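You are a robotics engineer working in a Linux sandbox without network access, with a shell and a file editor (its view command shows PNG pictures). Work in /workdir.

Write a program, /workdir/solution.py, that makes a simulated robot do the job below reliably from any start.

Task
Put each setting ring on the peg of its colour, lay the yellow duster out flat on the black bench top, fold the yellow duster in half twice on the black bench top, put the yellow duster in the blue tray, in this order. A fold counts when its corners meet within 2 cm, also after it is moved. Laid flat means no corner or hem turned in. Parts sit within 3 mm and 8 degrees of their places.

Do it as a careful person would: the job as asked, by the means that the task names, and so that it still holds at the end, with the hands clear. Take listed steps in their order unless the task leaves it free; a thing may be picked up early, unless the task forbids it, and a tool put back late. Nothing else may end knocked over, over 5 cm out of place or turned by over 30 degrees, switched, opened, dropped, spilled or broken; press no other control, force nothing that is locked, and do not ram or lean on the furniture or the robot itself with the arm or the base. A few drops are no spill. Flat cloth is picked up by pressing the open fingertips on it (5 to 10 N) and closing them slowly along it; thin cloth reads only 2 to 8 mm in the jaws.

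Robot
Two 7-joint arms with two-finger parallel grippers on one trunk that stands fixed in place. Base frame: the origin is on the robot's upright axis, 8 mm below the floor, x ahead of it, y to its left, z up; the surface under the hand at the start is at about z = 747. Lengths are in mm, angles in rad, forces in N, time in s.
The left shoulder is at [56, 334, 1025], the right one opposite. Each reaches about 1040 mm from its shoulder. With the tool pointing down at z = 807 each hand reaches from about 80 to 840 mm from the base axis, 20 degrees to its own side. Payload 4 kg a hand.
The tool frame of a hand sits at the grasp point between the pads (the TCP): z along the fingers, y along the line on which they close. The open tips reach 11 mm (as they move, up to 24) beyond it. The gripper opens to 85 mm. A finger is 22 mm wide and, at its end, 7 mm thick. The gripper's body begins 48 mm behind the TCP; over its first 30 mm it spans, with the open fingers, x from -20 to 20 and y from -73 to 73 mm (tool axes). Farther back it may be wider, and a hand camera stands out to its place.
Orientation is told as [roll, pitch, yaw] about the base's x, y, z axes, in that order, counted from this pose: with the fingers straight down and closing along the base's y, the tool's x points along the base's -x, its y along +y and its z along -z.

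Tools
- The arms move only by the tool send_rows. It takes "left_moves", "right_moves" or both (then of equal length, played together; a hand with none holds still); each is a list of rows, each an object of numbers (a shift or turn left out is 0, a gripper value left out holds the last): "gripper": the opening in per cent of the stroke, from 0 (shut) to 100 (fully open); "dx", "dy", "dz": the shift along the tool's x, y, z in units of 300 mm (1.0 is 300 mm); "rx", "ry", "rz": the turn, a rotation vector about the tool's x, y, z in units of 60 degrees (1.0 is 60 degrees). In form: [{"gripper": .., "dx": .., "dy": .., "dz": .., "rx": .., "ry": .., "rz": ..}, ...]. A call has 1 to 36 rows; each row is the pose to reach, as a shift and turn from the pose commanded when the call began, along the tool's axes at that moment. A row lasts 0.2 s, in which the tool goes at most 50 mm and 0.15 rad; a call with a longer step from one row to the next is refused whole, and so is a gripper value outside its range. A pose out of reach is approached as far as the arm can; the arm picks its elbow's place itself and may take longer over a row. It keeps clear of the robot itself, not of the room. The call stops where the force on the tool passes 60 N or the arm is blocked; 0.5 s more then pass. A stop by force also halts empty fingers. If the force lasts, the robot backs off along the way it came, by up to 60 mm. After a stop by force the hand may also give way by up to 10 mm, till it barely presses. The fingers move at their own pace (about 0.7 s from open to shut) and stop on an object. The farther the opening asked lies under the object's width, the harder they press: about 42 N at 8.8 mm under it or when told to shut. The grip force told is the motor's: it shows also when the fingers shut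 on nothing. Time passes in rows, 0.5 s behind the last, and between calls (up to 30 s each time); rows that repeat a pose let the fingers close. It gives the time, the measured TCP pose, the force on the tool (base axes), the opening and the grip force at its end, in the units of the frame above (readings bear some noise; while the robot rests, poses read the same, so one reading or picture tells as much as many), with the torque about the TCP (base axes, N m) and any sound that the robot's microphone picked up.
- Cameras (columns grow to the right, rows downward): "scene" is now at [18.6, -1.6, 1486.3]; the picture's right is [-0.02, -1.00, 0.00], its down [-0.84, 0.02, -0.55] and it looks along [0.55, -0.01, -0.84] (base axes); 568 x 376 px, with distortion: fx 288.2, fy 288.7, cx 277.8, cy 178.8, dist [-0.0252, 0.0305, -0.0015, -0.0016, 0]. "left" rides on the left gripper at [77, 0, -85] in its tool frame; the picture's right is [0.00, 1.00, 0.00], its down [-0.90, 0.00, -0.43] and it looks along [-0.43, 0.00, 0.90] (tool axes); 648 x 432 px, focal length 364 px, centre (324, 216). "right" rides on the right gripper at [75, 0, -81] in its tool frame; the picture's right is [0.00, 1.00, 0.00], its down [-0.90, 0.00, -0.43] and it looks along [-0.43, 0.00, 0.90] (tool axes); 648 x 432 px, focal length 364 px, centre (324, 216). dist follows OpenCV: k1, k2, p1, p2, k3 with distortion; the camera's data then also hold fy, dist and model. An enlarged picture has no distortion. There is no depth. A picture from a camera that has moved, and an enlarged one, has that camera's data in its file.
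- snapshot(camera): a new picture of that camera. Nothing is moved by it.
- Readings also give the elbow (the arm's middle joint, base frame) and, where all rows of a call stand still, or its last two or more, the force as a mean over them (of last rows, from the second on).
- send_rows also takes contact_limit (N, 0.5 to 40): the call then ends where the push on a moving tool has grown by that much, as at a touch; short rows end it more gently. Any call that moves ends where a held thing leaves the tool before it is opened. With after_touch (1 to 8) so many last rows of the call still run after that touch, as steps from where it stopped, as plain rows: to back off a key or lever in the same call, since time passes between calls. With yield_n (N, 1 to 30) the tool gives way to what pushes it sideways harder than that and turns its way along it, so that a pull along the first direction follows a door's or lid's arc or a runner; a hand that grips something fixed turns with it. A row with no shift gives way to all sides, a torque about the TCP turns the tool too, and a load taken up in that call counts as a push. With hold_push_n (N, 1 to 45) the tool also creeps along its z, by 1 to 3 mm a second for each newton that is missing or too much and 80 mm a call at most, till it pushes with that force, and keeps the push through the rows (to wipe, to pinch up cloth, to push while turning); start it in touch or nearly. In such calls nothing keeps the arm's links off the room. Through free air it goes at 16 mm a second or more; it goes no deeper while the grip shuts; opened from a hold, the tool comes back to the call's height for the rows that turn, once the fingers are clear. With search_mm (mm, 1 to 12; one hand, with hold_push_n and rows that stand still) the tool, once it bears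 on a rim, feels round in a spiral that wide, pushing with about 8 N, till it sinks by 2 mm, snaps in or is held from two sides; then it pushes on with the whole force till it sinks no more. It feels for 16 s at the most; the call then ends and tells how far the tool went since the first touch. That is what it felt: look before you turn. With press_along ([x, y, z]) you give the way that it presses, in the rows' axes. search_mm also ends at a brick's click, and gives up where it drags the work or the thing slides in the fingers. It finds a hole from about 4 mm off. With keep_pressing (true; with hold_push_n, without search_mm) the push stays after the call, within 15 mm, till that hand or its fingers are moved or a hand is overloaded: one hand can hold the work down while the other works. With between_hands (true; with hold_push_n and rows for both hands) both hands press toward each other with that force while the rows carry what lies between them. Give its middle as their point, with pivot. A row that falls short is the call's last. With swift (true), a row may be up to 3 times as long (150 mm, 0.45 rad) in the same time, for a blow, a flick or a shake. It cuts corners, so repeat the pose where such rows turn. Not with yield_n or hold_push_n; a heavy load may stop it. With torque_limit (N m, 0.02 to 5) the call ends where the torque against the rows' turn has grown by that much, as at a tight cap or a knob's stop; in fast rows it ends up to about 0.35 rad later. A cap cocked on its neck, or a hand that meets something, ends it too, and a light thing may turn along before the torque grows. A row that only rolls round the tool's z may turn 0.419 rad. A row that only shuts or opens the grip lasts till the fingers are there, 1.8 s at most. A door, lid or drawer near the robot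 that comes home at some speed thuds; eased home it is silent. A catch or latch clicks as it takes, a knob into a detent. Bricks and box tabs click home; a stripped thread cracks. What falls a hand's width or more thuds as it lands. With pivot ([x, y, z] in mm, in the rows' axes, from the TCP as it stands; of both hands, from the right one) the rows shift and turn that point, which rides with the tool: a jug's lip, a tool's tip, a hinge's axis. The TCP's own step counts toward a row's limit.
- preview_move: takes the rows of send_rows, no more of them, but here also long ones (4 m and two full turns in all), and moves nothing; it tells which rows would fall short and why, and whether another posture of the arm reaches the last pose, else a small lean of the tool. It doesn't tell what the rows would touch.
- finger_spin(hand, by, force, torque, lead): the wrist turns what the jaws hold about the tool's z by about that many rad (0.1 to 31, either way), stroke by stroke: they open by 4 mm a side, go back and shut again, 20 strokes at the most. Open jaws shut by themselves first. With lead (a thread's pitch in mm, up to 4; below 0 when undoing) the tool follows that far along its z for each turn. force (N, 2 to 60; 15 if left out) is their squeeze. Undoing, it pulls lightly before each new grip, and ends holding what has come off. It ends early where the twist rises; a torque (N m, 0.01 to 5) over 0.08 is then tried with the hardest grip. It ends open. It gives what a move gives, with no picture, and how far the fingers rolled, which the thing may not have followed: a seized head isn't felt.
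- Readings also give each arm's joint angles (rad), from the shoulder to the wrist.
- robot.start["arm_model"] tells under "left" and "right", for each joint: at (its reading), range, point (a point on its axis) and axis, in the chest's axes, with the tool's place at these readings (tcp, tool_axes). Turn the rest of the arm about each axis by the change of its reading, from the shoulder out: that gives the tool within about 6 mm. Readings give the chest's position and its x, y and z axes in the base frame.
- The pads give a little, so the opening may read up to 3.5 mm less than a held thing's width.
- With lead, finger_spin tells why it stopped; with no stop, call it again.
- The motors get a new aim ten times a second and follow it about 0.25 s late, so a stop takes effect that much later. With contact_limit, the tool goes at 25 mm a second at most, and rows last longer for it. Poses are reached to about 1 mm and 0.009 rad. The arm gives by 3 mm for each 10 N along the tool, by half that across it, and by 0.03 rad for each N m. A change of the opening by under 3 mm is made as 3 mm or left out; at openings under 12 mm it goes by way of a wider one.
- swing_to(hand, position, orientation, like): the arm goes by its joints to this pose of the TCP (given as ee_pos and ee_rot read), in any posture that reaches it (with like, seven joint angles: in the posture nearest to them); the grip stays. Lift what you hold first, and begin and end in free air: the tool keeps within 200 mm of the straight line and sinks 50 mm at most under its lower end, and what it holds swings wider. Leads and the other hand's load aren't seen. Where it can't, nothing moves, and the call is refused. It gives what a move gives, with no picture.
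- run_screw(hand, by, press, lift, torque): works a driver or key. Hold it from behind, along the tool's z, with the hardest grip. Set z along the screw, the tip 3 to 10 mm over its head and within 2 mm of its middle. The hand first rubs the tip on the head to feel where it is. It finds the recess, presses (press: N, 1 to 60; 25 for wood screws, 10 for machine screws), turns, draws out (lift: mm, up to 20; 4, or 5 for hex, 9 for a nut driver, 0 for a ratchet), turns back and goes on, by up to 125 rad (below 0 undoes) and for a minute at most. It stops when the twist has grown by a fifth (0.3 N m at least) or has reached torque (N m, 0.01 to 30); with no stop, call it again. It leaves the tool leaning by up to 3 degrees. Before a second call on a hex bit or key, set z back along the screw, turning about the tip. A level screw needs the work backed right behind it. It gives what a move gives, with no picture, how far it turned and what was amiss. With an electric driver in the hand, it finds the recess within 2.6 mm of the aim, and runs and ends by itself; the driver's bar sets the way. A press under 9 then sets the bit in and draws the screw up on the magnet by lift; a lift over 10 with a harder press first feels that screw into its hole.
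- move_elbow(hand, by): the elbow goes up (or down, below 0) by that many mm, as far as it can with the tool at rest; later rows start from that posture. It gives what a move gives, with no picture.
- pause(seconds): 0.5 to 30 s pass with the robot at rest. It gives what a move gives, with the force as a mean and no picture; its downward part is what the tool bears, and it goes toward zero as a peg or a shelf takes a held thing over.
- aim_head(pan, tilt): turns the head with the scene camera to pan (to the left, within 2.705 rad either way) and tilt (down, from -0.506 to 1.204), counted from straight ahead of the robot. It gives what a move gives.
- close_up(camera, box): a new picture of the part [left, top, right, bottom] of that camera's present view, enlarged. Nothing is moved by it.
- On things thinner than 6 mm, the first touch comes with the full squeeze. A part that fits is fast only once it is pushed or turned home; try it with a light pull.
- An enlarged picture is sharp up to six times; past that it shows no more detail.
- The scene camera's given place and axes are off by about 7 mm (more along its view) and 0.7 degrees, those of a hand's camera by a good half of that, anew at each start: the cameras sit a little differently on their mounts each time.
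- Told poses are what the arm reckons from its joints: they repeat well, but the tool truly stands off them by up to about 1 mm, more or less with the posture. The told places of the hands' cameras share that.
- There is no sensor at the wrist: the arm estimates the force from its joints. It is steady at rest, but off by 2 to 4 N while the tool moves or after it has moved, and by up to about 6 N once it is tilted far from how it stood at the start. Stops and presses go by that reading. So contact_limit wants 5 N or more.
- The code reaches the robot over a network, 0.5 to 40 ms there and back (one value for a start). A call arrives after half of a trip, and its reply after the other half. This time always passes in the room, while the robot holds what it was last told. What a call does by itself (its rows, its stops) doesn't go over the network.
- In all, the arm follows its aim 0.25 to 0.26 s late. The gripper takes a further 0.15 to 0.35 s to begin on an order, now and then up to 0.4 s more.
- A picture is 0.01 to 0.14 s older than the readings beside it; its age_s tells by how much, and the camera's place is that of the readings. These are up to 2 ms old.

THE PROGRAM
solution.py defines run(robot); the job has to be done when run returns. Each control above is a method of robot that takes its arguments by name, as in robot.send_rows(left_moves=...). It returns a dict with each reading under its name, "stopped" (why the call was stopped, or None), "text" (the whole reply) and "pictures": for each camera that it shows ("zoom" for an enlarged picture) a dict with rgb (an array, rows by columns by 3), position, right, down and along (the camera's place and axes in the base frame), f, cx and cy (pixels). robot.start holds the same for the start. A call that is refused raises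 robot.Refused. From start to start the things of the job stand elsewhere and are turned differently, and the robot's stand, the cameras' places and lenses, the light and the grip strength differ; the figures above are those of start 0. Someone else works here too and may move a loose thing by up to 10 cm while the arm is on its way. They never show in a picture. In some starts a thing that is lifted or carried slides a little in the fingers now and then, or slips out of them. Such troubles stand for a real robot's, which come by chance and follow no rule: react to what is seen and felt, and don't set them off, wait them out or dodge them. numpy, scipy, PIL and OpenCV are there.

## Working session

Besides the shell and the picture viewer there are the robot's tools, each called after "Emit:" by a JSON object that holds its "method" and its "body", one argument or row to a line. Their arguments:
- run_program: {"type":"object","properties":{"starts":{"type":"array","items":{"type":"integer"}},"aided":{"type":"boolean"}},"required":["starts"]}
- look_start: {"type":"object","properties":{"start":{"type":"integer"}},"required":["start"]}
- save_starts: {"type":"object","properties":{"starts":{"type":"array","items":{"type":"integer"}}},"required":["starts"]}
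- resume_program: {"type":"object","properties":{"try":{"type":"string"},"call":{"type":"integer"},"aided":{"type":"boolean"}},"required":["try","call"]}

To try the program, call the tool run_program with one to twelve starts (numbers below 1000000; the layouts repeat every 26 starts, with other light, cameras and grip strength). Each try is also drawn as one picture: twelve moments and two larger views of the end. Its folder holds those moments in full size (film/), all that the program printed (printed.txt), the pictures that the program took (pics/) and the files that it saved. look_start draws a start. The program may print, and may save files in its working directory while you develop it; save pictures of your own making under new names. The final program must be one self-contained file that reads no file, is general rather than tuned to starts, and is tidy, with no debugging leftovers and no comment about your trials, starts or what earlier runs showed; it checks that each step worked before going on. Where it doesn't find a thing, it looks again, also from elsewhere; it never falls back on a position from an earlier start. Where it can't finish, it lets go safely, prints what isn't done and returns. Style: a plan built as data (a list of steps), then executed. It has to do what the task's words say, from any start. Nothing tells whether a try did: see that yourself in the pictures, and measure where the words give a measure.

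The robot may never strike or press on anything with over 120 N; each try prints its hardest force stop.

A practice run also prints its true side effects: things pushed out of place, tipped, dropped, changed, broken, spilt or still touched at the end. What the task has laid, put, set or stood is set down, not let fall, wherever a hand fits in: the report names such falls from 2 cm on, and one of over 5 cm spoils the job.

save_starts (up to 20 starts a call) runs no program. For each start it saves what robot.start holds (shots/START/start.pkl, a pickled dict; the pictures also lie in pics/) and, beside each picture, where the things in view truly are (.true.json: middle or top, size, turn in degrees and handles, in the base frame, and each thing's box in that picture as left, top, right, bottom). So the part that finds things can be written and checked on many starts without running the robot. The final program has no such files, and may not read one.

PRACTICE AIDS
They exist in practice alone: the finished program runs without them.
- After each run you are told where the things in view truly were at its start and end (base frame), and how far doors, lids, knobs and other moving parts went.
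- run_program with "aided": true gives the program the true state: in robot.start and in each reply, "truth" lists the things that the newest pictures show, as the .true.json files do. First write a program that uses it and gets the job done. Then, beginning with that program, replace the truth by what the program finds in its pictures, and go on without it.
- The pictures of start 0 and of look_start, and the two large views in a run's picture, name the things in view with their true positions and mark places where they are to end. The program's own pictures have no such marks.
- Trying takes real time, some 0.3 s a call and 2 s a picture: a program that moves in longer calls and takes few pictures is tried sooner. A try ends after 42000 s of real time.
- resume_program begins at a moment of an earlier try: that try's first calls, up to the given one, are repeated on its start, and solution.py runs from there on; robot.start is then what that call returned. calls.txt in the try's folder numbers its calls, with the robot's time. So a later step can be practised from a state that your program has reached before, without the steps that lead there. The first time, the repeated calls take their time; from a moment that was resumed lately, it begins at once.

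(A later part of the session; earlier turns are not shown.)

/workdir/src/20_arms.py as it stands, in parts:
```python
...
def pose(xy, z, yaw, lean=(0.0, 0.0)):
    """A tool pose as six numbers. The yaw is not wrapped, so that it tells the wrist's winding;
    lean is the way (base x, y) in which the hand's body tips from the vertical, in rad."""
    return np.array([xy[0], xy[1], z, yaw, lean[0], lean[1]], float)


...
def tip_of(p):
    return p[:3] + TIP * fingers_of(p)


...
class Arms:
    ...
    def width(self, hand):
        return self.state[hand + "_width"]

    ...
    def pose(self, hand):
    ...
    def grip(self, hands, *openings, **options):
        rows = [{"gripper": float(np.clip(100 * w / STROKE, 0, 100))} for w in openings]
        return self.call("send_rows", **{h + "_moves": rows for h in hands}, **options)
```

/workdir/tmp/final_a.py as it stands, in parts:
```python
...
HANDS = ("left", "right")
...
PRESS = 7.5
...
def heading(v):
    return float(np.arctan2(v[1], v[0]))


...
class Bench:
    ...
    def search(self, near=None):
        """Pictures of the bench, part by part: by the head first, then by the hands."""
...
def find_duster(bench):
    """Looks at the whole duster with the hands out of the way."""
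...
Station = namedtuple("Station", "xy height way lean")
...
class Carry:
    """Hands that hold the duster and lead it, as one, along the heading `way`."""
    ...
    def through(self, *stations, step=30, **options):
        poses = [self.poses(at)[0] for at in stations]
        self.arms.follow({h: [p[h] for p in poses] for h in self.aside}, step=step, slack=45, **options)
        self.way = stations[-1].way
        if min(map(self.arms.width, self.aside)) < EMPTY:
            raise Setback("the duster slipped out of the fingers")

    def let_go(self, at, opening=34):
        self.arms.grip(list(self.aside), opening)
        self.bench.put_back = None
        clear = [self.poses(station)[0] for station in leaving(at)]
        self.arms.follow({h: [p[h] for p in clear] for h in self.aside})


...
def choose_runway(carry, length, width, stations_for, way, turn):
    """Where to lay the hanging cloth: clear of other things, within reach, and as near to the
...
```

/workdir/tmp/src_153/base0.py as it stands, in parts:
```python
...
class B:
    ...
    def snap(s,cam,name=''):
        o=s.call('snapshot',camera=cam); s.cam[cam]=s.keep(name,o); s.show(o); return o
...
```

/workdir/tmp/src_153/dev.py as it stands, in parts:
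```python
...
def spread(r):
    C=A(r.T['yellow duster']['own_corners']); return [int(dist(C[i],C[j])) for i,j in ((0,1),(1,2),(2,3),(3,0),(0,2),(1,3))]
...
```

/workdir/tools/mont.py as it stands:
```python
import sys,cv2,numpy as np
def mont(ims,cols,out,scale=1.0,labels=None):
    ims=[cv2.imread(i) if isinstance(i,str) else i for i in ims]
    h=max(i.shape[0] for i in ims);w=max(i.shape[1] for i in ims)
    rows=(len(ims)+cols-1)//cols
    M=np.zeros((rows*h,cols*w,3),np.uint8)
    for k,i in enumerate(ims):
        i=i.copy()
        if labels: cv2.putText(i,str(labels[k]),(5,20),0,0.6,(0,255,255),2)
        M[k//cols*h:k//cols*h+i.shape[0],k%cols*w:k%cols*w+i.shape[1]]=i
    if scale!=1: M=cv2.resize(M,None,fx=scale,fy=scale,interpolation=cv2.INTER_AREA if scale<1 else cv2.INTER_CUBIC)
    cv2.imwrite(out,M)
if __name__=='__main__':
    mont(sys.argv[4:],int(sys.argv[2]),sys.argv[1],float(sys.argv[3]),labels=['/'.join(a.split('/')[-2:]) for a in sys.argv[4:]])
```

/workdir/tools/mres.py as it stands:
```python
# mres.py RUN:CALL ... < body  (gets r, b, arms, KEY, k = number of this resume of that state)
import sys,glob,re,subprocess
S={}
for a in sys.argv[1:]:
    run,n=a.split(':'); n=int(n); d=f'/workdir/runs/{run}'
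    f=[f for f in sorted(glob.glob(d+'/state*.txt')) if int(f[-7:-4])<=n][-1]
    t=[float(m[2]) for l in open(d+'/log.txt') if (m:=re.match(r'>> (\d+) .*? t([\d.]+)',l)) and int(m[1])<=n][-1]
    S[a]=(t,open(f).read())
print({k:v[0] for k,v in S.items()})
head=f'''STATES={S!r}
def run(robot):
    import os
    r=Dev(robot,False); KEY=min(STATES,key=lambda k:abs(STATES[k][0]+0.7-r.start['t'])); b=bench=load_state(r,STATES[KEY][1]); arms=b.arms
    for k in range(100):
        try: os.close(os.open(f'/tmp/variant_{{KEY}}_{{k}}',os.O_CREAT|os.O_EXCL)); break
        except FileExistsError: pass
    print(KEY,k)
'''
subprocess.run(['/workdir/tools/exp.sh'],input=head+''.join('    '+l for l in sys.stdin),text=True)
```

```bash
cd /workdir && cat src/70_cloth.py; cat src/80_plan.py; cat tools/exp.sh; wc -l src/*
```

```text
# ---------------------------------------------------------------------------------------------
# Seeing the duster
# ---------------------------------------------------------------------------------------------

class Shape:
    """The duster's outline as one picture shows it."""

    def __init__(self, plan, mask):
        self.plan, self.mask, self.area = plan, mask, plan.area(mask)
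        cells = max(cv2.findContours(mask.astype(np.uint8), cv2.RETR_EXTERNAL,
                                     cv2.CHAIN_APPROX_NONE)[0], key=len)[:, 0]
        self.outline = plan.grid[cells[:, 1], cells[:, 0]]
        self.hull, self.box = hull_of(self.outline), box_round(self.outline)
        self.middle = self.box.mean(axis=0)
        self.corners = largest_quadrangle(self.hull)
        self.side = np.sqrt(cv2.contourArea(np.float32(self.corners)))

    def outermost(self, way, among=slice(None)):
        points = self.outline[among]
        return points[(points @ way).argmax()]

    def around(self, xy, radius):
        """The share of the way round a point that is cloth, and the way to that cloth."""
        ways = toward(np.linspace(0, 2 * np.pi, 120, endpoint=False)).T
        cloth = self.plan.sample(self.mask.astype(np.float32), (xy + radius * ways)[None])[0]
        return cloth.mean(), unit(cloth @ ways)

    def bluntness(self, xy):
        """By how many degrees the outline at a point differs from a square corner."""
        return np.mean([abs(360 * self.around(xy, radius)[0] - 90) for radius in (12, 25, 50)])

    def waviness(self, a, b):
        """How far the outline strays from the straight line between two of its points."""
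        return max(abs(gap([self.outline], xy)) for xy in np.linspace(a, b, 20))

    def facing(self, way):
        """The corners anticlockwise, beginning with the two whose side faces that way."""
        turns = [np.roll(self.corners, -i, axis=0) for i in range(4)]
        return max(turns, key=lambda c: unit(c[1] - c[0]) @ left_of(toward(way)))

    def frame(self, way):
        """The rectangle that fits the middle parts of the four sides: its middle, the direction
        of its side nearest to the heading `way`, its length that way and its width."""
        corners, ends = self.facing(way), []
        for a, b in zip(corners, np.roll(corners, -1, axis=0)):
            along, inward = (self.outline - a) @ (b - a) / dist(a, b) ** 2, left_of(unit(b - a))
            depth = (self.outline - a) @ inward
            parts = {share: (abs(along - share) < 0.17) & (depth < 60) for share in (0.27, 0.73)}
            ends.append([a + share * (b - a) + inward * np.median(depth[part])
                         for share, part in parts.items()])
        (far, left, near, right), runs = np.mean(ends, axis=1), np.diff(ends, axis=1)[:, 0]
        ahead = unit(runs[3] - runs[1] + left_of(runs[2] - runs[0]))
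        middle = (far + near) @ ahead / 2 * ahead + (left + right) @ left_of(ahead) / 2 * left_of(ahead)
        return middle, ahead, (far - near) @ ahead, (left - right) @ left_of(ahead)

    def ledge(self, corner, along, inward):
        """How far lower layers stick out at the side that runs from a corner: the hem that lies
        on them shows as a thin dark line."""
        runs, depths = np.arange(24.0, 64.0), np.arange(-16.0, 48.0, 0.5)
        strip, view = corner + runs[:, None, None] * along + depths[:, None] * inward, self.plan.view
        green = read_off(view.rgb[..., 1], view.pixels(strip, self.plan.z))
        dark = ndimage.gaussian_filter1d(np.log(green + 5), 1.6, axis=1, order=2)
        rim = hem = np.median(depths[(self.plan.sample(np.float32(self.mask), strip) > 0.5).argmax(axis=1)])
        rows, columns = np.indices(dark.shape)
        for slant in np.arange(-0.6, 0.61, 0.04):
            lines = ndimage.map_coordinates(dark, [rows, columns + slant * (rows - rows.mean())], order=1)
            hem = depths[np.percentile(lines, 35, axis=0) > 2.6 * np.median(np.abs(dark))].max(initial=hem)
        return hem - rim

    def corner_gap(self, way):
        """How far apart the stacked corners that point toward a heading are seen to lie."""
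        corner, after, _, before = np.roll(self.corners, -(self.corners @ toward(way)).argmax(), axis=0)
        one, other = unit(after - corner), unit(before - corner)
        return 1.15 * np.hypot(self.ledge(corner, one, left_of(one)),
                               self.ledge(corner, other, -left_of(other)))

    def overhang(self, length, width):
        """By how much the outline exceeds a size; a top layer that hides the others does that."""
        return (np.linalg.norm(length_and_width(self.box), axis=1) - (length, width)).max()

    def is_rectangle(self, length, width, slack):
        sides = np.linalg.norm(self.corners - np.roll(self.corners, 1, axis=0), axis=1)
        misfit = min(np.abs(sides - wanted * 2).max() for wanted in ([length, width], [width, length]))
        blunt = max(min(dist(c, b) for c in self.corners) for b in self.box)
        wavy = max(map(self.waviness, self.corners, np.roll(self.corners, 1, axis=0)))
        DBG('  rect', sides, 'misfit', misfit, 'blunt', blunt, 'wavy', wavy, 'area', self.area / length / width)
        return misfit < slack and blunt < 1.3 * slack and wavy < 0.8 * slack


def largest_quadrangle(hull):
    points = cv2.approxPolyDP(np.float32(hull), 0.7, True)[:, 0].astype(float)
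    points = np.repeat(points, 1 if len(points) > 3 else 4, axis=0)
    quads = points[np.array(list(itertools.combinations(range(len(points)), 4)))]
    one, other = quads[:, 2] - quads[:, 0], quads[:, 3] - quads[:, 1]
    return quads[(one[:, 0] * other[:, 1] - one[:, 1] * other[:, 0]).argmax()]


def cloth_in(bench, plan):
    """What is yellow, with the duller shades that border on it."""
    yellow, dull = plan.coloured("yellow"), plan.coloured("warm")
    if "stand" in bench.outlines:
        foot = bench.outlines["stand"]
        top = [plan.view.lifted(xy, bench.z + BLOCK_HEIGHT, plan.z) for xy in foot]
        stand = plan.inside(hull_of([*foot, *top]))
        yellow, dull = yellow & ~stand, dull & ~plan.shaped(stand, cv2.MORPH_DILATE, 16)
    yellow = plan.shaped(yellow, cv2.MORPH_OPEN, 4)
    grown = ndimage.binary_dilation(yellow, iterations=int(12 * plan.scale), mask=dull | yellow)
    return ndimage.binary_fill_holes(plan.shaped(grown, cv2.MORPH_CLOSE, 4))


def look_at_duster(bench, middle, half):
    view = bench.eyes.close("scene", middle, bench.z, half + 15)
    plan = Plan(view, middle, half + 70, bench.z + 2)
    for mask in plan.patches(cloth_in(bench, plan), 6000)[:1]:
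        shape = Shape(plan, mask)
        bench.outlines["duster"] = shape.hull
        SHOW(shape)
        return shape
    raise Setback("the yellow duster is out of sight")


def find_duster(bench):
    """Looks at the whole duster with the hands out of the way."""
    bench.rest()
    for pan, tilt in (HEAD_AIM, (0.0, 0.7), (0.6, 0.95), (-0.6, 0.95)):
        bench.aim(pan, tilt)
        plan = Plan(bench.eyes.whole("scene"), (620, 0), 620, bench.z + 2, 0.4)
        for patch in plan.patches(cloth_in(bench, plan), 6000)[:1]:
            middle, half = cv2.minEnclosingCircle(np.float32(plan.grid[patch]))
            return look_at_duster(bench, np.array(middle), half)
    raise Setback("the yellow duster was not found")


# ---------------------------------------------------------------------------------------------
# Handling the duster
# ---------------------------------------------------------------------------------------------

Station = namedtuple("Station", "xy height way lean")


def finger_room(bench, xy):
    """How far a place is from the stand and from the tray's rim."""
    return min(gap([bench.outlines["stand"]], xy), abs(gap([bench.outlines["tray"]], xy)))


def choose_grips(bench, spots, orders=None, turns=(0.0,), swing=0.0):
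    """Shares out the spots (a place and the heading of the ridge to raise there) among the hands,
    which are to turn by `swing` afterwards. Returns the pose in which each hand pinches; None if
    the arms cannot do it."""
    def choices(hand, xy, ridge):
        for flip, turn, lean in itertools.product((0, np.pi), turns, np.linspace(-0.6, 0.6, 9)):
            yaw = wound(hand, xy, ridge + flip + turn)
            p = tip_pose(xy, bench.z + 11 * abs(np.sin(lean)), yaw, lean * toward(yaw))
            reach = min(ease(hand, p), ease(hand, shifted(p, dz=CLEAR_HEIGHT)), bench.arms.wall_room(p))
            if reach > 0:
                twist = abs(yaw + swing - easy_yaw(hand, xy))
                yield comfort(reach) - 150 * abs(lean) - 90 * abs(turn) - 3 * twist, p

    best, grips = -np.inf, None
    if min(finger_room(bench, xy) for xy, _ in spots) < 20:
        return None
    for order in orders or itertools.permutations(HANDS, len(spots)):
        for picks in itertools.product(*(choices(h, *spot) for h, spot in zip(order, spots))):
            merit, poses = sum(m for m, _ in picks), {h: p for h, (_, p) in zip(order, picks)}
            if merit > best:
                raised = {h: shifted(p, dz=LARGEST_SIDE / 2) for h, p in poses.items()}
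                room = min(apart(poses), apart(raised))
                merit += comfort(room + 15) + 0.05 * min(room - 100, 0)
                if merit > best and room > 0:
                    best, grips = merit, poses
    return grips


def check_unmoved(bench, name, colour, height):
    """Makes sure that nothing of a thing shows outside the outline by which the hands are led."""
    outline, z = bench.outlines[name], bench.z + height
    middle, half = box_round(outline).mean(axis=0), np.ptp(outline, axis=0).max() / 2 + 100
    plan = Plan(bench.eyes.close("scene", middle, z, half), middle, half, z, 0.7)
    strayed = plan.coloured(colour) & ~plan.shaped(plan.inside(outline), cv2.MORPH_DILATE, 16 + 2 * height)
    strayed &= ~plan.shaped(plan.inside(bench.outlines["stand"]), cv2.MORPH_DILATE, 60)
    for point, inward in bench.edges:
        strayed &= (plan.grid - point) @ inward > 0
    DBG('  strayed', plan.area(strayed))
    if plan.patches(strayed, 400 + 50 * height):
        raise Setback(f"the {name} is no longer where it was seen")


def touch_down(bench, grips, span):
    """Presses the fingertips, `span` apart, on the cloth."""
    if grips is None:
        raise Spoilt("the duster lies out of the hands' reach")
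    DBG('  grips', *[(h, tip_of(p)[:2], np.degrees(p[3:])) for h, p in grips.items()], apart(grips))
    arms = bench.arms
    bench.go({h: shifted(p, dz=50) for h, p in grips.items()}, opening=span)
    for hand in grips:
        arms.raise_elbow(hand)
    arms.follow({h: [shifted(p, dz=30), shifted(p, dz=2)] for h, p in grips.items()}, step=5, contact_limit=9)
    check_unmoved(bench, "duster", "yellow", 2)
    if any(arms.position(h)[2] > p[2] + 27 for h, p in grips.items()):
        raise Setback("the fingers met something above the cloth")
    arms.grip(grips, span, span, span, hold_push_n=PRESS)


def leaving(at):
    """The stations by which open fingers leave the edge that they have laid down."""
    return [at._replace(xy=at.xy + 45 * np.tan(at.lean) * toward(at.way), height=height)
            for height in (at.height + 45, CLEAR_HEIGHT)]


class Carry:
    """Hands that hold the duster and lead it, as one, along the heading `way`."""

    def __init__(self, bench, hands, way):
        self.bench, self.arms, self.way = bench, bench.arms, way
        grips = {h: self.arms.pose(h) for h in hands}
        tips = {h: tip_of(p)[:2] for h, p in grips.items()}
        self.start = np.mean(list(tips.values()), axis=0)
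        self.aside = {h: (xy - self.start) @ left_of(toward(way)) for h, xy in tips.items()}
        self.yaws = {h: p[3] - way for h, p in grips.items()}
        self.splay = self.toe = 0.0

    @property
    def span(self):
        return np.ptp(list(self.aside.values()))

    def widen(self, span):
        self.aside = {h: np.sign(aside) * span / 2 for h, aside in self.aside.items()}

    def stretch(self, at, most):
        """Moves the hands apart till the cloth between them is taut, and eases it again."""
        if self.span < most:
            self.widen(most)
            self.through(at, step=3, contact_limit=7)
            self.widen(dist(*(tip_of(self.arms.pose(h)) for h in HANDS)) - 12)
            DBG('  span', self.span)

    def poses(self, at):
        """The hands' poses at a station, and how well they suit the arms."""
        ahead, left = toward(at.way), left_of(toward(at.way))
        for splay in np.arange(0, self.splay + 0.01, 0.05):
            found = {h: within_reach(h, at.xy + aside * left, self.bench.z + at.height,
                                     at.way + self.yaws[h] - self.toe * np.sign(aside),
                                     at.lean * ahead + splay * np.sign(aside) * left)
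                     for h, aside in self.aside.items()}
            poses = {h: p for h, (_, p) in found.items()}
            if not self.splay or apart(poses) > 15:
                break
        room = min(apart(poses) + 20, *map(self.arms.wall_room, poses.values()))
        return poses, sum(merit for merit, _ in found.values()) + comfort(room)

    def through(self, *stations, step=30, **options):
        poses = [self.poses(at)[0] for at in stations]
        self.arms.follow({h: [p[h] for p in poses] for h in self.aside}, step=step, slack=45, **options)
        self.way = stations[-1].way
        if min(map(self.arms.width, self.aside)) < EMPTY:
            raise Setback("the duster slipped out of the fingers")

    def let_go(self, at, opening=34):
        self.arms.grip(list(self.aside), opening)
        self.bench.put_back = None
        clear = [self.poses(station)[0] for station in leaving(at)]
        self.arms.follow({h: [p[h] for p in clear] for h in self.aside})


def runway(bench, length, lead, lean, middle, way):
    """The stations by which cloth that hangs `length` long is laid round `middle`, with the hands
    ending `lead` beyond it. The hem is first drawn over the bench's front edge, which combs out
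    its corners, or else brushed onto the top at a shallow angle."""
    end, uphill = middle + lead * toward(way), bench.front[1] @ toward(way)
    if uphill > 0.8:
        outside = (bench.onto_bench(end) + 30 + 60 * lean) / uphill
        approach = [(outside, 1.05 * length + 10), (outside, 0.62 * length), (35, 25 + 0.05 * length)]
    else:
        touch = 1.25 * length
        approach = [(touch + 50, 1.05 * length + 5), (touch + 43, length - 8), (touch - 40, length - 25),
                    (0.75 * length + 13, 0.78 * length), (0.1 * length, 0.12 * length + 3)]
    return [Station(end - back * toward(way), height, way, lean) for back, height in (*approach, (0, 14))]


def roominess(bench, middles, way, length, width):
    """A score for each of these middles: how clear of other things cloth would lie round it."""
    fine, coarse = np.linspace(-0.5, 0.5, 25), np.linspace(-0.4, 0.4, 7)
    under = np.vstack([grid_of(fine, (-0.5, 0.5)), grid_of((-0.5, 0.5), fine), grid_of(coarse, coarse)])
    points = middles[:, None] + under * (length, width) @ [toward(way), left_of(toward(way))]
    free = bench.room("duster")(points).min(axis=1)
    return comfort(free - 5) + 10 * np.minimum(free - 5, 0)


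def choose_runway(carry, length, width, stations_for, way, turn):
    """Where to lay the hanging cloth: clear of other things, within reach, and as near to the
    middle of the workplace and to the heading `way` as that allows."""
    middles = grid_of(range(320, 700, 8), range(-280, 380, 10))
    options = []
    for off in np.arange(-turn, turn + 0.05, 0.1):
        brushed = roominess(carry.bench, middles - 40 * toward(way + off), way + off, length, width)
        merit = (roominess(carry.bench, middles, way + off, length, width) + 0.1 * brushed
                 - 40 * abs(off) - 0.06 * np.linalg.norm(middles - WORK_PLACE, axis=1))
        options += [(merit[i], way + off, middles[i]) for i in np.argsort(-merit)[np.arange(20) ** 2]]
    best, stations = -np.inf, None
    for merit, way, middle in sorted(options, key=lambda option: -option[0])[:500]:
        if merit > best:
            trial = stations_for(middle, way)
            at_the_end = min(carry.poses(at)[1] for at in (trial[-1], *leaving(trial[-1])))
            merit += carry.poses(trial[0])[1] / 2 + at_the_end
            if merit > best:
                best, stations = merit, trial
    DBG('  runway', stations[-1].xy, np.degrees(stations[-1].way), best)
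    return stations


def free_middle(bench):
    """The middle of a part of the workplace that has room for the duster."""
    middles = grid_of(range(380, 560, 20), range(-200, 200, 20))
    merit = roominess(bench, middles, 0, 300, 300) - 0.1 * np.linalg.norm(middles - WORK_PLACE, axis=1)
    return middles[merit.argmax()]


def lay_aside(bench):
    """Lays whatever cloth the hands still hold down on the bench."""
    arms = bench.arms
    held = {h: arms.pose(h) for h in HANDS if arms.holds(h)}
    for hand in set(HANDS) - set(held):
        bench.go({hand: REST[hand]}, opening=34)
    if held:
        *xy, height = np.mean([tip_of(p) for p in held.values()], axis=0) - bench.z * UP
        middle = free_middle(bench)
        spread = [(middle - [130, 0], height), (middle + [min(height, 300) / 2, 0], 35)]
        way = [(to - xy, bench.z + up) for to, up in (spread if height > 75 else [(np.array(xy), 35)])]
        arms.follow({h: [within_reach(h, tip_of(p)[:2] + by, z, p[3], p[4:])[1] for by, z in way]
                     for h, p in held.items()}, step=25, slack=80)
        arms.grip(list(held), 34)
    bench.put_back = None


def bite_again(arms, hands):
    """Eases and shuts again the fingers that a kink in the cloth props open."""
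    before = dict.fromkeys(hands, np.inf)
    for _ in range(3):
        before = {h: arms.width(h) for h in before
                  if arms.width(h) > ONE_RIDGE and abs(arms.width(h) - before[h]) > 0.5}
        if before:
            arms.grip(before, 13, 0, 0)
            DBG('  bite', *before.items(), [arms.width(h) for h in hands])


def take_up(bench, grips, way, span, layers=1):
    """Pinches up ridges of cloth by closing the pressed fingertips along it."""
    touch_down(bench, grips, span)
    bench.arms.grip(grips, *np.arange(span, 12, -9), 0, 0, 0, hold_push_n=PRESS)
    if layers == 1:
        bite_again(bench.arms, grips)
    DBG('  pinch', [bench.arms.width(h) for h in grips])
    if min(map(bench.arms.width, grips)) < EMPTY:
        bench.arms.grip(grips, span)
        bench.misses += 1
        raise Setback("the fingers did not catch the cloth")
    bench.put_back, bench.misses = partial(lay_aside, bench), 0
    return Carry(bench, grips, way)


# ---------------------------------------------------------------------------------------------
# The plan
# ---------------------------------------------------------------------------------------------

Step = namedtuple("Step", "aim action tries rests_on", defaults=(3, None))

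LAY_FLAT = Step("lay the duster out flat", lay_flat, 10)
STEPS = [
    Step("move the hands out of the way", get_ready),
    Step("measure the bench's height", feel_bench),
    Step("find the pegs", find_stand),
    Step("find the duster", find_duster),
    Step("find the tray", find_tray),
    Step("find the rings", find_rings),
    *(Step(f"put the {colour} ring on its peg", partial(put_ring, colour=colour), 7) for colour in COLOURS),
    Step("fit the head's camera to the hand's", calibrate_head),
    LAY_FLAT,
    Step("fold the duster in half", fold_once, 6, LAY_FLAT),
    Step("fold the duster in half again", fold_again, 8, LAY_FLAT),
    Step("put the duster in the tray", put_in_tray, 6, LAY_FLAT),
    Step("see that the rings are still on their pegs", check_rings),
]


def let_go_safely(bench):
    """Sets down what the hands hold, opens them a little and takes them out of the way."""
    arms = bench.arms
    for _ in range(3):
        if bench.put_back:
            with contextlib.suppress(Setback):
                bench.put_back()
    bench.put_back = None
    for hand in filter(arms.holds, HANDS):
        with contextlib.suppress(Setback):
            arms.rise([hand], bench.level(5) - arms.position(hand)[2], step=5, contact_limit=8)
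        arms.grip([hand], arms.width(hand) + 25)
    with contextlib.suppress(Setback):
        bench.rest()


def execute(bench, steps):
    """Takes the steps in order; repeats one that fails, after the one it rests on if need be."""
    at, failures = 0, Counter()
    while at < len(steps):
        step = steps[at]
        try:
            DBG('STEP', step.aim, bench)
            step.action(bench)
            at, failures[step.aim] = at + 1, 0
        except (Setback, ValueError, IndexError, cv2.error) as trouble:
            DBG('SETBACK', trouble)
            print(f"Could not {step.aim} this time: {trouble}")
            let_go_safely(bench)
            failures[step.aim] += 1
            if isinstance(trouble, Spoilt) and step.rests_on:
                at = steps.index(step.rests_on)
            if failures[step.aim] >= step.tries:
                print("Not done: " + "; ".join(step.aim for step in steps[at:]))
                return
    print("All steps are done.")


def run(robot):
    execute(Bench(robot), STEPS)
#!/bin/bash
# solution.py = library + harness + experiment (stdin, or the last one with "again")
cd /workdir; [ "$1" = again ] || cat > tmp/exp.py
rm -f /tmp/variant_*; cat src/[0-8]*.py src/dev.py tmp/exp.py > solution.py; python3 tools/lint.py
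   116 src/10_head.py
   222 src/20_arms.py
   168 src/30_views.py
   127 src/40_finding.py
   247 src/50_bench.py
   367 src/60_rings.py
   360 src/70_cloth.py
   198 src/75_flat.py
   133 src/78_fold.py
    66 src/80_plan.py
    80 src/base0.py
   104 src/dev.py
  2188 total
```

```bash
cd /workdir && for a in 153_start156:233 153_start158:279 149_start143:244; do r=${a%:*}; n=${a#*:}; echo == $r; awk -v n=$n '{m=$0; if ($1==">>") k=$2; else k=substr($1,2)} k+0>=n-7 && k+0<=n+12' runs/$r/log.txt | cut -c1-260; done; sed -n 1,116p src/10_head.py | grep -n "=" | head -50
```

```text
== 153_start156
>> 226 close_up {'camera': 'scene', 'box': [150, 153, 359, 292]}
#226 TRUE 0.51 [11, 357, 8, 348, 356, 349] [[599, 155, 754], [600, 153, 743], [243, 153, 746], [251, 155, 747]]
#226   meet 8.04 2.65 7.67
#226   rect [182.1 363.  176.1 353. ] misfit 6.03 blunt 7.68 wavy 5.37 area 1.03
#226 STEP fold the duster in half again
>> 227 snapshot {'camera': 'scene'}
>> 228 close_up {'camera': 'scene', 'box': [150, 153, 359, 292]}
#228 TRUE 0.51 [11, 357, 8, 348, 356, 349] [[599, 155, 754], [600, 153, 743], [243, 153, 746], [251, 155, 747]]
#228   rect [182. 364. 174. 356.] misfit 5.47 blunt 7.75 wavy 5.95 area 1.03
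#228   frame [425.7  68.9] [1000.    -5.7] 363.27 182.11 359.04
#228   grips ('left', [424.5, 129. ], [269.7,  -0. ,  -0. ]) ('right', [423.8,   8.9], [89.7,  0. ,  0. ]) 12.11
>> 229 send_ 15 3s t421.7 | l [425.5, 128.3, 816.6] y-90 F[3.0, 0.4, 2.9] w68.0 e202 j-1.9 | r [421.8, 9.2, 814.7] y90 F[0.9, 0.2, 1.1] w68.8 e-121 j-2.2
>> 230 send_ 11 3s t424.4 | l [423.7, 128.9, 767.6] y-91 F[1.6, 1.6, 1.8] w68.0 e186 j-1.9 | r [423.8, 7.9, 767.1] y90 F[2.0, -0.8, 1.8] w68.8 e-106 j-2.1
>> 231 close_up {'camera': 'scene', 'box': [115, 138, 393, 322]}
#231   strayed 0.0
>> 232 send_ 3 4s t425.6 | l [423.6, 128.9, 763.7] y-91 F[2.27, 1.99, 1.86] w68.0 e185 j-1.9 | r [424.2, 8.1, 763.1] y90 F[1.23, -0.58, 1.0] w68.8 e-105 j-2.1
>> 233 send_ 10 80s t434.6 | l [426.9, 127.8, 768.8] y-91 F[3.01, 1.39, 7.61] w5.1 e187 j-1.9 | r [424.1, 9.5, 767.7] y90 F[1.1, 0.33, 7.96] w4.0 e-105 j-2.1
#233   pinch [5.1, 4.0]
#233   runway [451.6  34.3] 3.66 -11.08
>> 234 send_ 32 65s t442.4 | l [457.2, 95.4, 773.0] y-87 F[0.5, 0.6, 5.6] w3.5 e169 j-1.8 | r [466.8, -25.0, 773.5] y94 F[0.4, 2.3, 1.1] w4.0 e-124 j-1.9
>> 235 send_ 1 15s t444.5 | l [457.3, 95.2, 773.9] y-87 F[1.47, 0.64, 2.28] w34.4 e169 j-1.8 | r [466.3, -24.9, 773.5] y94 F[1.15, 0.64, 1.16] w33.9 e-124 j-1.9
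>> 236 send_ 4 4s t445.9 | l [483.1, 95.8, 876.2] y-87 F[1.3, 0.9, 0.3] w34.4 e186 j-1.9 | r [492.7, -22.7, 877.2] y94 F[0.5, -0.3, 0.4] w33.9 e-141 j-1.9
>> 237 send_ 15 2s t449.5 | l [330.1, 399.0, 1030.0] y180 F[2.1, 2.0, 2.3] w34.4 e334 j0.2 | r [329.0, -400.3, 1030.6] y180 F[0.3, 0.8, 2.1] w33.9 e-335 j0.2
>> 238 snapshot {'camera': 'scene'}
>> 239 close_up {'camera': 'scene', 'box': [197, 179, 343, 276]}
#239 TRUE 0.27 [6, 44, 37, 13, 50, 7] [[306, 117, 743], [302, 112, 745], [275, 77, 746], [300, 105, 744]]
#239   meet 29.44 13.24
#239   rect [193.2 165.7 178.  175.2] misfit 13.77 blunt 31.97 wavy 25.21 area 1.1
#239 SETBACK the corners of the second fold do not meet
#239 STEP lay the duster out flat
>> 240 snapshot {'camera': 'scene'}
>> 241 close_up {'camera': 'scene', 'box': [197, 179, 343, 276]}
#241 TRUE 0.27 [6, 44, 37, 13, 50, 7] [[306, 117, 743], [302, 112, 745], [275, 77, 746], [300, 105, 744]]
#241   hem 180.0 194.13 31.57 9.85 25.74
#241   grips ('left', [307.6,  86.5], [283.5,   0. ,  -0. ]) ('right', [342.8, -60.3], [103.5,  -0. ,   0. ]) 43.0
>> 242 send_ 16 3s t454.3 | l [308.1, 86.1, 816.9] y-76 F[2.0, 0.4, 2.3] w38.4 e183 j-2.4 | r [341.6, -60.0, 815.4] y104 F[1.4, -0.6, -0.1] w38.1 e-192 j-2.1
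>> 243 send_ 11 7s t457.1 | l [307.9, 86.6, 768.8] y-76 F[1.7, 2.6, 5.0] w38.4 e152 j-2.4 | r [343.2, -59.6, 768.6] y104 F[-0.9, -0.7, 4.5] w38.1 e-165 j-2.1
>> 244 close_up {'camera': 'scene', 'box': [165, 167, 375, 306]}
#244   strayed 0.0
>> 245 send_ 3 8s t458.3 | l [307.9, 86.5, 768.4] y-76 F[1.31, 2.79, 6.48] w38.7 e152 j-2.4 | r [343.6, -59.4, 768.1] y104 F[-0.49, -0.87, 6.77] w38.1 e-166 j-2.1
== 153_start158
>> 272 snapshot {'camera': 'scene'}
>> 273 close_up {'camera': 'scene', 'box': [179, 149, 365, 272]}
#273 TRUE 0.51 [9, 354, 17, 353, 359, 348] [[275, 106, 747], [281, 99, 745], [634, 129, 743], [626, 145, 743]]
#273   rect [181.6 360.3 181.  351.2] misfit 7.67 blunt 17.15 wavy 8.39 area 1.03
#273   frame [465.9  39.4] [993.4 114.9] 362.53 182.78 358.84
#273   grips ('left', [457.5,  99.5], [276.6,   0. ,  -0. ]) ('right', [471.3, -20.5], [96.6, -0. ,  0. ]) 12.78
>> 274 send_ 16 3s t506.9 | l [455.9, 98.8, 815.3] y-84 F[-0.1, -0.7, 1.3] w68.4 e157 j-1.9 | r [471.4, -20.4, 815.1] y96 F[0.4, 0.9, 2.2] w68.4 e-143 j-2.0
>> 275 move_ 0 1s t507.7 | l [455.4, 99.2, 815.1] y-84 F[0.2, -0.7, 0.7] w68.4 e157 j-1.9 left hand out of reach, approached as far as the arm can: row 1
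>> 276 send_ 10 3s t510.2 | l [457.4, 99.5, 768.4] y-83 F[-0.4, -0.2, 1.6] w68.4 e146 j-1.9 | r [471.7, -20.0, 768.3] y97 F[-0.3, 0.4, 1.0] w68.4 e-130 j-2.0
>> 277 close_up {'camera': 'scene', 'box': [146, 135, 397, 301]}
#277   strayed 0.0
>> 278 send_ 3 4s t511.4 | l [457.8, 99.2, 763.0] y-83 F[-0.35, -0.11, 1.2] w68.4 e144 j-1.9 | r [471.7, -19.7, 762.0] y97 F[-0.43, 0.14, 0.72] w68.4 e-128 j-2.0
>> 279 send_ 10 64s t520.7 | l [458.1, 98.7, 768.7] y-83 F[-0.39, -0.79, 7.74] w5.3 e145 j-1.9 | r [472.0, -18.9, 768.3] y97 F[-1.59, 0.83, 8.17] w4.0 e-130 j-2.0
#279   pinch [5.3, 4.0]
#279   runway [507.5  55.1] 4.35 -8.49
>> 280 send_ 32 55s t528.4 | l [514.3, 115.3, 774.0] y-85 F[0.0, -1.6, 3.5] w3.5 e170 j-1.8 | r [523.5, -4.2, 773.6] y94 F[-2.0, 1.4, 1.8] w3.5 e-127 j-1.9
>> 281 send_ 1 6s t529.7 | l [514.4, 115.4, 773.2] y-85 F[-0.45, -0.75, 2.96] w33.7 e168 j-1.8 | r [523.4, -4.3, 773.4] y94 F[-1.77, 0.71, 1.81] w34.3 e-127 j-1.9
>> 282 send_ 4 4s t531.0 | l [539.3, 116.8, 878.3] y-85 F[-0.2, -0.6, 1.9] w33.7 e187 j-1.8 | r [545.6, -3.0, 879.6] y94 F[0.4, 0.7, -0.1] w34.3 e-149 j-1.9
>> 283 send_ 15 2s t534.6 | l [331.0, 400.9, 1029.3] y-180 F[-0.4, -2.1, 0.8] w33.7 e335 j0.3 | r [329.0, -400.5, 1028.4] y180 F[-1.1, 1.3, 1.3] w34.3 e-333 j0.3
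>> 284 snapshot {'camera': 'scene'}
>> 285 close_up {'camera': 'scene', 'box': [206, 168, 330, 250]}
#285 TRUE 0.27 [16, 19, 25, 12, 34, 6] [[356, 134, 746], [355, 118, 748], [344, 102, 746], [359, 122, 745]]
#285   meet 19.45 16.68
#285   rect [194.9 179.1 176.5 180.6] misfit 15.46 blunt 19.63 wavy 15.68 area 1.11
#285 SETBACK the corners of the second fold do not meet
#285 STEP lay the duster out flat
>> 286 snapshot {'camera': 'scene'}
>> 287 close_up {'camera': 'scene', 'box': [206, 168, 330, 250]}
#287 TRUE 0.27 [16, 19, 25, 12, 34, 6] [[356, 134, 746], [355, 118, 748], [344, 102, 746], [359, 122, 745]]
#287   hem 180.0 194.88 10.01 17.16 15.68
#287   grips ('left', [392.7, 126.9], [94.9, -0. ,  0. ]) ('right', [407. , -39.5], [94.9, -0. ,  0. ]) 14.91
>> 288 send_ 14 2s t539.0 | l [392.8, 126.8, 816.2] y95 F[0.1, -0.3, 1.6] w37.6 e242 j0.8 | r [407.8, -38.5, 816.5] y95 F[0.3, 1.0, 0.6] w38.5 e-144 j-2.0
>> 289 send_ 11 7s t541.7 | l [392.5, 126.7, 769.1] y95 F[-0.6, -0.3, 4.0] w38.1 e224 j0.8 | r [406.8, -40.4, 768.8] y95 F[-1.9, 1.5, 4.0] w38.5 e-125 j-2.0
>> 290 close_up {'camera': 'scene', 'box': [179, 156, 357, 274]}
#290   strayed 0.0
>> 291 send_ 3 7s t542.8 | l [392.6, 126.7, 768.4] y95 F[-0.9, -0.28, 6.85] w38.1 e224 j0.8 | r [407.0, -40.2, 768.2] y95 F[-2.2, 0.91, 6.31] w38.5 e-125 j-2.0
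== 149_start143
>> 237 close_up {'camera': 'scene', 'box': [99, 144, 300, 277]}
#237 TRUE 0.51 [5, 354, 4, 358, 357, 355] [[285, 197, 743], [290, 195, 743], [582, 396, 743], [582, 398, 747]]
#237   meet 13.03 1.29 2.07
#237   rect [182.2 356.7 180.1 361.4] misfit 5.16 blunt 9.49 wavy 6.14 area 1.05
#237 STEP fold the duster in half again
>> 238 snapshot {'camera': 'scene'}
>> 239 close_up {'camera': 'scene', 'box': [99, 144, 300, 277]}
#239 TRUE 0.51 [5, 354, 4, 358, 357, 355] [[285, 197, 743], [290, 195, 743], [582, 396, 743], [582, 398, 747]]
#239   rect [182.2 356.7 180.1 361.4] misfit 5.16 blunt 9.49 wavy 6.14 area 1.05
#239   frame [484.6 227.3] [825.7 564.1] 360.77 182.67 356.24
#239   grips ('left', [448.9, 277.7], [304.3,   0. ,  -0. ]) ('right', [517., 178.], [124.3,  -0. ,   0. ]) 12.67
>> 240 send_ 19 3s t458.4 | l [448.3, 276.8, 815.5] y-56 F[-0.3, -1.1, 0.5] w68.8 e290 j-2.2 | r [518.0, 177.9, 815.0] y124 F[-0.6, 0.8, -1.5] w68.0 e-48 j-1.8
>> 241 send_ 10 3s t460.9 | l [448.9, 277.6, 768.2] y-55 F[0.7, -1.1, 0.6] w68.4 e286 j-2.2 | r [516.9, 178.2, 768.1] y124 F[0.1, -1.0, 1.1] w68.0 e-41 j-1.8
>> 242 close_up {'camera': 'scene', 'box': [56, 127, 337, 313]}
#242   strayed 0.0
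>> 243 send_ 3 4s t462.1 | l [449.7, 277.5, 761.1] y-55 F[0.38, -1.08, 1.63] w68.8 e285 j-2.2 | r [516.7, 177.9, 762.6] y124 F[-0.02, -0.75, 1.0] w68.0 e-40 j-1.8
>> 244 send_ 10 28s t466.4 | l [449.6, 276.7, 769.4] y-56 F[-0.56, -2.78, 9.06] w10.0 e285 j-2.2 | r [517.7, 179.8, 767.8] y124 F[-0.31, -0.65, 7.76] w4.0 e-41 j-1.8
#244   pinch [10.0, 4.0]
#244   runway [498.9  15.7] -3.66 -8.29
>> 245 send_ 36 50s t474.9 | l [497.7, 75.8, 782.7] y-94 F[-2.5, -5.2, 1.4] w4.0 e187 j-1.9 | r [489.8, -44.4, 779.9] y86 F[-0.2, 2.4, -0.7] w3.6 e-156 j-1.9
>> 246 send_ 1 6s t475.8 | l [514.1, 74.9, 778.0] y-94 F[-1.5, -2.4, 1.7] w4.4 e186 j-1.9 | r [506.5, -44.4, 777.0] y86 F[0.5, -0.9, -1.2] w3.6 e-157 j-1.9
>> 247 send_ 1 5s t477.1 | l [513.8, 74.2, 777.7] y-94 F[-1.16, -2.17, 1.56] w34.4 e185 j-1.9 | r [506.5, -44.4, 777.1] y86 F[0.41, -1.82, -1.32] w33.6 e-157 j-1.9
>> 248 send_ 4 3s t478.4 | l [538.6, 71.9, 878.1] y-94 F[-0.7, -2.7, 0.1] w34.4 e190 j-1.9 | r [531.2, -46.4, 878.9] y86 F[0.5, -1.0, -1.5] w33.6 e-171 j-2.0
>> 249 send_ 15 2s t482.1 | l [328.9, 400.3, 1029.1] y-180 F[-1.6, -0.5, -0.8] w34.4 e328 j0.3 | r [329.8, -400.1, 1029.6] y-180 F[-0.4, -1.6, 0.1] w33.6 e-333 j0.3
>> 250 snapshot {'camera': 'scene'}
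>> 251 close_up {'camera': 'scene', 'box': [202, 171, 341, 263]}
#251 TRUE 0.26 [5, 26, 27, 5, 29, 1] [[359, 114, 744], [362, 109, 744], [344, 89, 746], [362, 109, 743]]
#251   meet 20.66 17.26
#251   rect [177.1 180.3 183.3 185. ] misfit 6.93 blunt 18.83 wavy 15.16 area 1.12
#251 SETBACK the corners of the second fold do not meet
#251 STEP lay the duster out flat
>> 252 snapshot {'camera': 'scene'}
>> 253 close_up {'camera': 'scene', 'box': [202, 171, 341, 263]}
#253 TRUE 0.26 [5, 26, 27, 5, 29, 1] [[359, 114, 744], [362, 109, 744], [344, 89, 746], [362, 109, 743]]
#253   hem 180.0 185.04 16.46 24.84 15.16
#253   grips ('left', [392.5, 103.2], [269.1,  -0. ,  -0. ]) ('right', [389.8, -60.7], [89.1,  0. ,  0. ]) 56.0
>> 254 send_ 15 3s t486.8 | l [391.3, 103.1, 816.1] y-91 F[-1.5, -1.7, -0.4] w38.4 e204 j-2.1 | r [390.6, -60.9, 816.1] y89 F[0.0, -1.5, -0.9] w37.6 e-162 j-2.1
>> 255 send_ 11 5s t489.5 | l [392.7, 103.2, 769.1] y-91 F[-2.2, -0.7, 5.3] w38.4 e183 j-2.1 | r [390.4, -59.2, 769.5] y89 F[-0.4, -0.5, 3.2] w38.0 e-142 j-2.1
>> 256 close_up {'camera': 'scene', 'box': [175, 159, 369, 287]}
#256   strayed 0.0
20:HANDS = ("left", "right")
21:SHOULDER = {"left": np.array([60.0, 330.0]), "right": np.array([60.0, -330.0])}
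22:SHOULDER_HEIGHT, UPPER_ARM, FOREARM, HAND_LENGTH = 1025.0, 421.0, 314.0, 310.0
23:ELBOW_ROOM = 510.0
24:REACH_ACROSS = 310.0
25:FINGERS_DOWN = np.diag([-1.0, 1.0, -1.0])
26:UP = np.array([0.0, 0.0, 1.0])
27:STROKE = 85.0
28:TIP = 24.5
29:HEAD_AIM = (0.0, 0.95)
32:HAND_BALLS = np.array([[0, 50, -60, 24], [0, -50, -60, 24], [0, 0, -105, 51], [0, 0, -160, 51],
34:ARM_RADII = (54, 58, 64, 70, 76, 76, 76, 80, 95)
36:COLOURS = ("white", "blue", "green", "red")
37:USUAL_BENCH_HEIGHT = 745.0
38:RING_HEIGHT = 14.0
39:BLOCK_HEIGHT = 18.0
40:STAND_HEIGHT = 38.0
41:TRAY_HEIGHT = 25.0
43:LARGEST_SIDE = 360.0
44:CORNERS_MEET = 20.0
45:PRESS = 7.5
46:EMPTY = 1.2
47:ONE_RIDGE = 3.0
48:WORK_PLACE = np.array([450.0, 60.0])
51:HUES = {"red": (358, 16, 0.35), "green": (135, 40, 0.25), "blue": (218, 28, 0.3),
64:    v = np.asarray(v, float)
98:    corners = cv2.boxPoints(cv2.minAreaRect(np.asarray(points, np.float32))).astype(float)
99:    return corners[np.argsort([heading(c) for c in corners - corners.mean(axis=0)])]
104:    return sorted((box[1] - box[0], box[2] - box[1]), key=np.linalg.norm, reverse=True)
110:                for outline in outlines for x, y in np.reshape(points, (-1, 2))), default=1e3)
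114:    return xy + radius * toward(np.linspace(0, 2 * np.pi, 16, endpoint=False)).T
```

```bash
cd /workdir && cat > tools/f2w.py <<'E'
import re,glob,sys
rows=[]
for f in sorted(glob.glob('runs/1[3-9][0-9]_*/log.txt')+glob.glob('runs/2[0-9][0-9]_*/log.txt')):
    if int(f[5:8])<int(sys.argv[1]): continue
    L=open(f).read().split('\n')
    for i,l in enumerate(L):
        if l.endswith('STEP fold the duster in half again'):
            j=i+1
            while j<len(L) and ' STEP ' not in L[j]: j+=1
            B=L[i:j]; T=[x for x in B if ' TRUE ' in x]; P=[k for k,x in enumerate(B) if ' pinch ' in x]
            if not P or len(T)<2: continue
            w=[re.findall(r' w([\d.]+)',x) for x in B[P[0]:] if x.startswith('>>') and ' w' in x][0]
            sp=lambda t: eval(re.search(r'\[[\d, ]+\]',t)[0])
            print(f[5:-8],B[P[0]],w,sorted(sp(T[0]))[:2],'->',max(sp(T[-1])),'SET' if any('SETBACK' in x for x in B) else '')
E
python3 tools/f2w.py 137
```

```text
143_start130 #187   pinch [4.3, 4.3] ['4.3', '4.3'] [7, 9] -> 12 
143_start132 #289   pinch [4.4, 12.0] ['4.4', '4.4'] [2, 3] -> 20 SET
143_start132 #469   pinch [4.4, 6.8] ['4.4', '6.8'] [5, 8] -> 23 SET
143_start133 #264   pinch [3.9, 3.7] ['3.9', '3.7'] [2, 4] -> 35 SET
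143_start135 #202   pinch [3.6, 3.9] ['3.6', '3.9'] [5, 10] -> 25 SET
143_start135 #329   pinch [3.9, 3.6] ['3.9', '3.6'] [5, 10] -> 29 SET
143_start135 #650   pinch [4.4, 11.7] ['4.4', '11.2'] [4, 5] -> 23 SET
143_start136 #297   pinch [3.9, 4.3] ['3.9', '4.3'] [2, 7] -> 23 SET
143_start136 #463   pinch [4.3, 3.9] ['4.3', '3.9'] [3, 5] -> 14 
143_start137 #258   pinch [4.5, 4.5] ['4.5', '4.5'] [4, 5] -> 9 
143_start138 #192   pinch [4.0, 3.6] ['4.0', '3.6'] [6, 64] -> 11 
143_start139 #210   pinch [4.0, 4.0] ['4.0', '4.0'] [5, 6] -> 9 
149_start131 #306   pinch [5.3, 4.8] ['5.5', '4.8'] [7, 7] -> 16 
149_start132 #185   pinch [4.4, 6.5] ['4.4', '4.0'] [5, 7] -> 10 
149_start133 #199   pinch [3.9, 4.4] ['3.9', '4.4'] [6, 6] -> 9 
149_start134 #258   pinch [5.6, 10.1] ['5.3', '4.5'] [6, 6] -> 13 
149_start140 #218   pinch [4.0, 6.1] ['4.0', '3.5'] [4, 6] -> 9 
149_start141 #186   pinch [4.1, 4.3] ['4.1', '4.3'] [4, 9] -> 11 
149_start142 #197   pinch [6.0, 5.6] ['6.0', '3.6'] [4, 11] -> 15 
149_start143 #244   pinch [10.0, 4.0] ['4.0', '3.6'] [4, 5] -> 29 SET
149_start143 #446   pinch [3.6, 7.2] ['3.6', '6.8'] [2, 24] -> 29 SET
149_start144 #209   pinch [4.4, 3.7] ['4.4', '3.7'] [5, 6] -> 10 
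149_start145 #238   pinch [5.2, 4.3] ['5.2', '4.1'] [5, 7] -> 10 
149_start161 #342   pinch [5.6, 3.6] ['3.6', '3.6'] [3, 8] -> 23 
149_start162 #208   pinch [4.8, 4.5] ['4.8', '4.5'] [6, 7] -> 9 
153_start156 #233   pinch [5.1, 4.0] ['3.5', '4.0'] [8, 11] -> 50 SET
153_start156 #515   pinch [6.1, 4.5] ['5.6', '4.5'] [4, 8] -> 18 
153_start157 #330   pinch [3.9, 4.4] ['3.9', '4.4'] [5, 6] -> 8 
153_start157 #653   pinch [3.9, 3.6] ['3.9', '3.6'] [3, 4] -> 20 
153_start158 #279   pinch [5.3, 4.0] ['3.5', '3.5'] [9, 17] -> 34 SET
153_start158 #510   pinch [4.4, 4.4] ['4.4', '4.4'] [5, 7] -> 9 
153_start159 #498   pinch [5.2, 3.6] ['4.8', '3.6'] [6, 9] -> 19 
153_start159 #670   pinch [3.6, 4.0] ['3.6', '4.0'] [5, 6] -> 7 
153_start160 #217   pinch [4.3, 3.6] ['4.3', '3.6'] [4, 5] -> 9 
153_start160 #444   pinch [4.3, 5.2] ['4.3', '5.6'] [3, 16] -> 12 
153_start163 #253   pinch [5.5, 4.8] ['4.4', '4.8'] [3, 6] -> 20 
153_start163 #398   pinch [4.4, 3.5] ['4.0', '4.0'] [7, 9] -> 16 
153_start164 #429   pinch [11.5, 6.1] ['11.2', '3.2'] [10, 24] -> 35 SET
153_start164 #720   pinch [3.5, 3.5] ['3.8', '3.5'] [9, 27] -> 31 SET
153_start165 #225   pinch [5.6, 4.9] ['5.2', '4.5'] [4, 5] -> 9 
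153_start166 #210   pinch [4.8, 5.2] ['4.3', '4.8'] [4, 7] -> 9 
153_start166 #354   pinch [12.0, 5.2] ['4.8', '4.8'] [5, 24] -> 43 SET
153_start166 #490   pinch [5.2, 4.3] ['5.2', '4.3'] [7, 25] -> 25 
153_start167 #180   pinch [5.2, 4.3] ['5.2', '4.1'] [4, 8] -> 11 
153_start167 #419   pinch [4.3, 3.6] ['4.3', '3.6'] [5, 11] -> 27 SET
153_start167 #644   pinch [7.1, 4.8] ['7.1', '3.6'] [7, 11] -> 16 
153_start169 #260   pinch [4.8, 6.9] ['4.8', '3.9'] [5, 9] -> 14 
153_start169 #403   pinch [3.6, 5.7] ['3.6', '5.1'] [7, 12] -> 15 
153_start171 #252   pinch [4.8, 4.0] ['4.8', '4.0'] [5, 9] -> 15 
```

```bash
cd /workdir && export PYTHONPATH=$PYTHONPATH:tools && python3 tools/mres.py 153_start156:232 153_start158:278 149_start143:243 <<'E'
arms.grip(HANDS, *np.arange(68,12,-9),0,0,0, hold_push_n=PRESS)
W=lambda: [arms.width(h) for h in HANDS]
way=heading(tip_of(arms.pose('left'))[:2]-tip_of(arms.pose('right'))[:2])-np.pi/2
carry=Carry(b,HANDS,way); print('pinch',W()); snap(b,'left')
side=b.duster_side; L=side/2
st=choose_runway(carry,L,L,partial(runway,b,L,L/2-22,0.5),heading(b.front[1]),0.6)
for s in [Station(carry.start,h,way,0) for h in (25,60,120,L+10)]+st:
    carry.through(s); snap(b,'left'); print(round(s.height),W(),spread(r))
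carry.let_go(st[-1]); find_duster(b); print(spread(r))
E
```

```text
{'153_start156:232': 425.6, '153_start158:278': 511.4, '149_start143:243': 462.1}
```

Emit:
{"method": "resume_program", "body": {
  "try": "153_start156",
  "call": 232,
  "aided": true
}}

```text
start 156: the program ran to its end; ended at 455 s after 26 calls; force stops 0; side effects: none; picture: runs/162_start156/film.png
truly, at the start (base frame, mm): wooden peg stand middle [696.0, 267.0, 761.0], turned 75.0 degrees; white-banded setting ring middle [662.0, 454.0, 749.0], turned 118.0 degrees; blue-banded setting ring middle [471.0, 411.0, 749.0], turned -167.0 degrees; green-banded setting ring middle [348.0, 120.0, 749.0], turned -132.0 degrees; red-banded setting ring middle [406.0, 462.0, 749.0], turned -8.0 degrees; yellow duster middle [745.0, -39.0, 764.0], its own corners [[665.0, 9.0, 743.0], [665.0, -128.0, 743.0], [812.0, -10.0, 768.0], [707.0, 97.0, 743.0]], 23% lying open; black bench top top [636.0, -14.0, 742.0], turned -86.0 degrees; tray top [559.0, -272.0, 746.0], turned -99.0 degrees; blue tray middle [559.0, -272.0, 754.0], turned -99.0 degrees
truly, at the end (base frame, mm): wooden peg stand middle [694.0, 265.0, 761.0], turned 75.0 degrees; white-banded setting ring middle [671.0, 183.0, 767.0], turned -96.0 degrees; blue-banded setting ring middle [685.0, 231.0, 767.0], turned -140.0 degrees; green-banded setting ring middle [699.0, 285.0, 767.0], turned -59.0 degrees; red-banded setting ring middle [715.0, 342.0, 767.0], turned 1.0 degrees; yellow duster middle [389.0, 29.0, 746.0], its own corners [[307.0, 113.0, 743.0], [304.0, 110.0, 744.0], [276.0, 82.0, 746.0], [303.0, 104.0, 744.0]], 27% lying open; black bench top top [636.0, -14.0, 742.0], turned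 -86.0 degrees; tray top [559.0, -272.0, 746.0], turned -99.0 degrees; blue tray middle [559.0, -272.0, 754.0], turned -99.0 degrees; orange rubber stop middle [480.0, 702.0, 750.0], turned -86.0 degrees; brass thumb nut middle [347.0, 744.0, 750.0], turned -86.0 degrees
153_start156:232 0
pinch [5.6, 4.0]
25 [3.5, 4.0] [12, 308, 21, 285, 305, 288]
60 [3.5, 4.0] [12, 264, 23, 239, 261, 242]
120 [3.5, 4.0] [12, 127, 22, 102, 124, 105]
190 [3.5, 4.0] [16, 37, 35, 25, 52, 12]
198 [3.2, 4.0] [25, 35, 38, 34, 56, 15]
111 [3.2, 4.0] [50, 49, 36, 62, 87, 15]
34 [3.2, 4.0] [3, 39, 34, 9, 43, 6]
14 [3.2, 4.0] [4, 39, 34, 9, 43, 6]
[4, 39, 34, 9, 43, 6]
```

```bash
cd /workdir && python3 tools/mont.py tmp/a.png 3 0.85 runs/162_start156/w*.png
```

```text
(no output)
```

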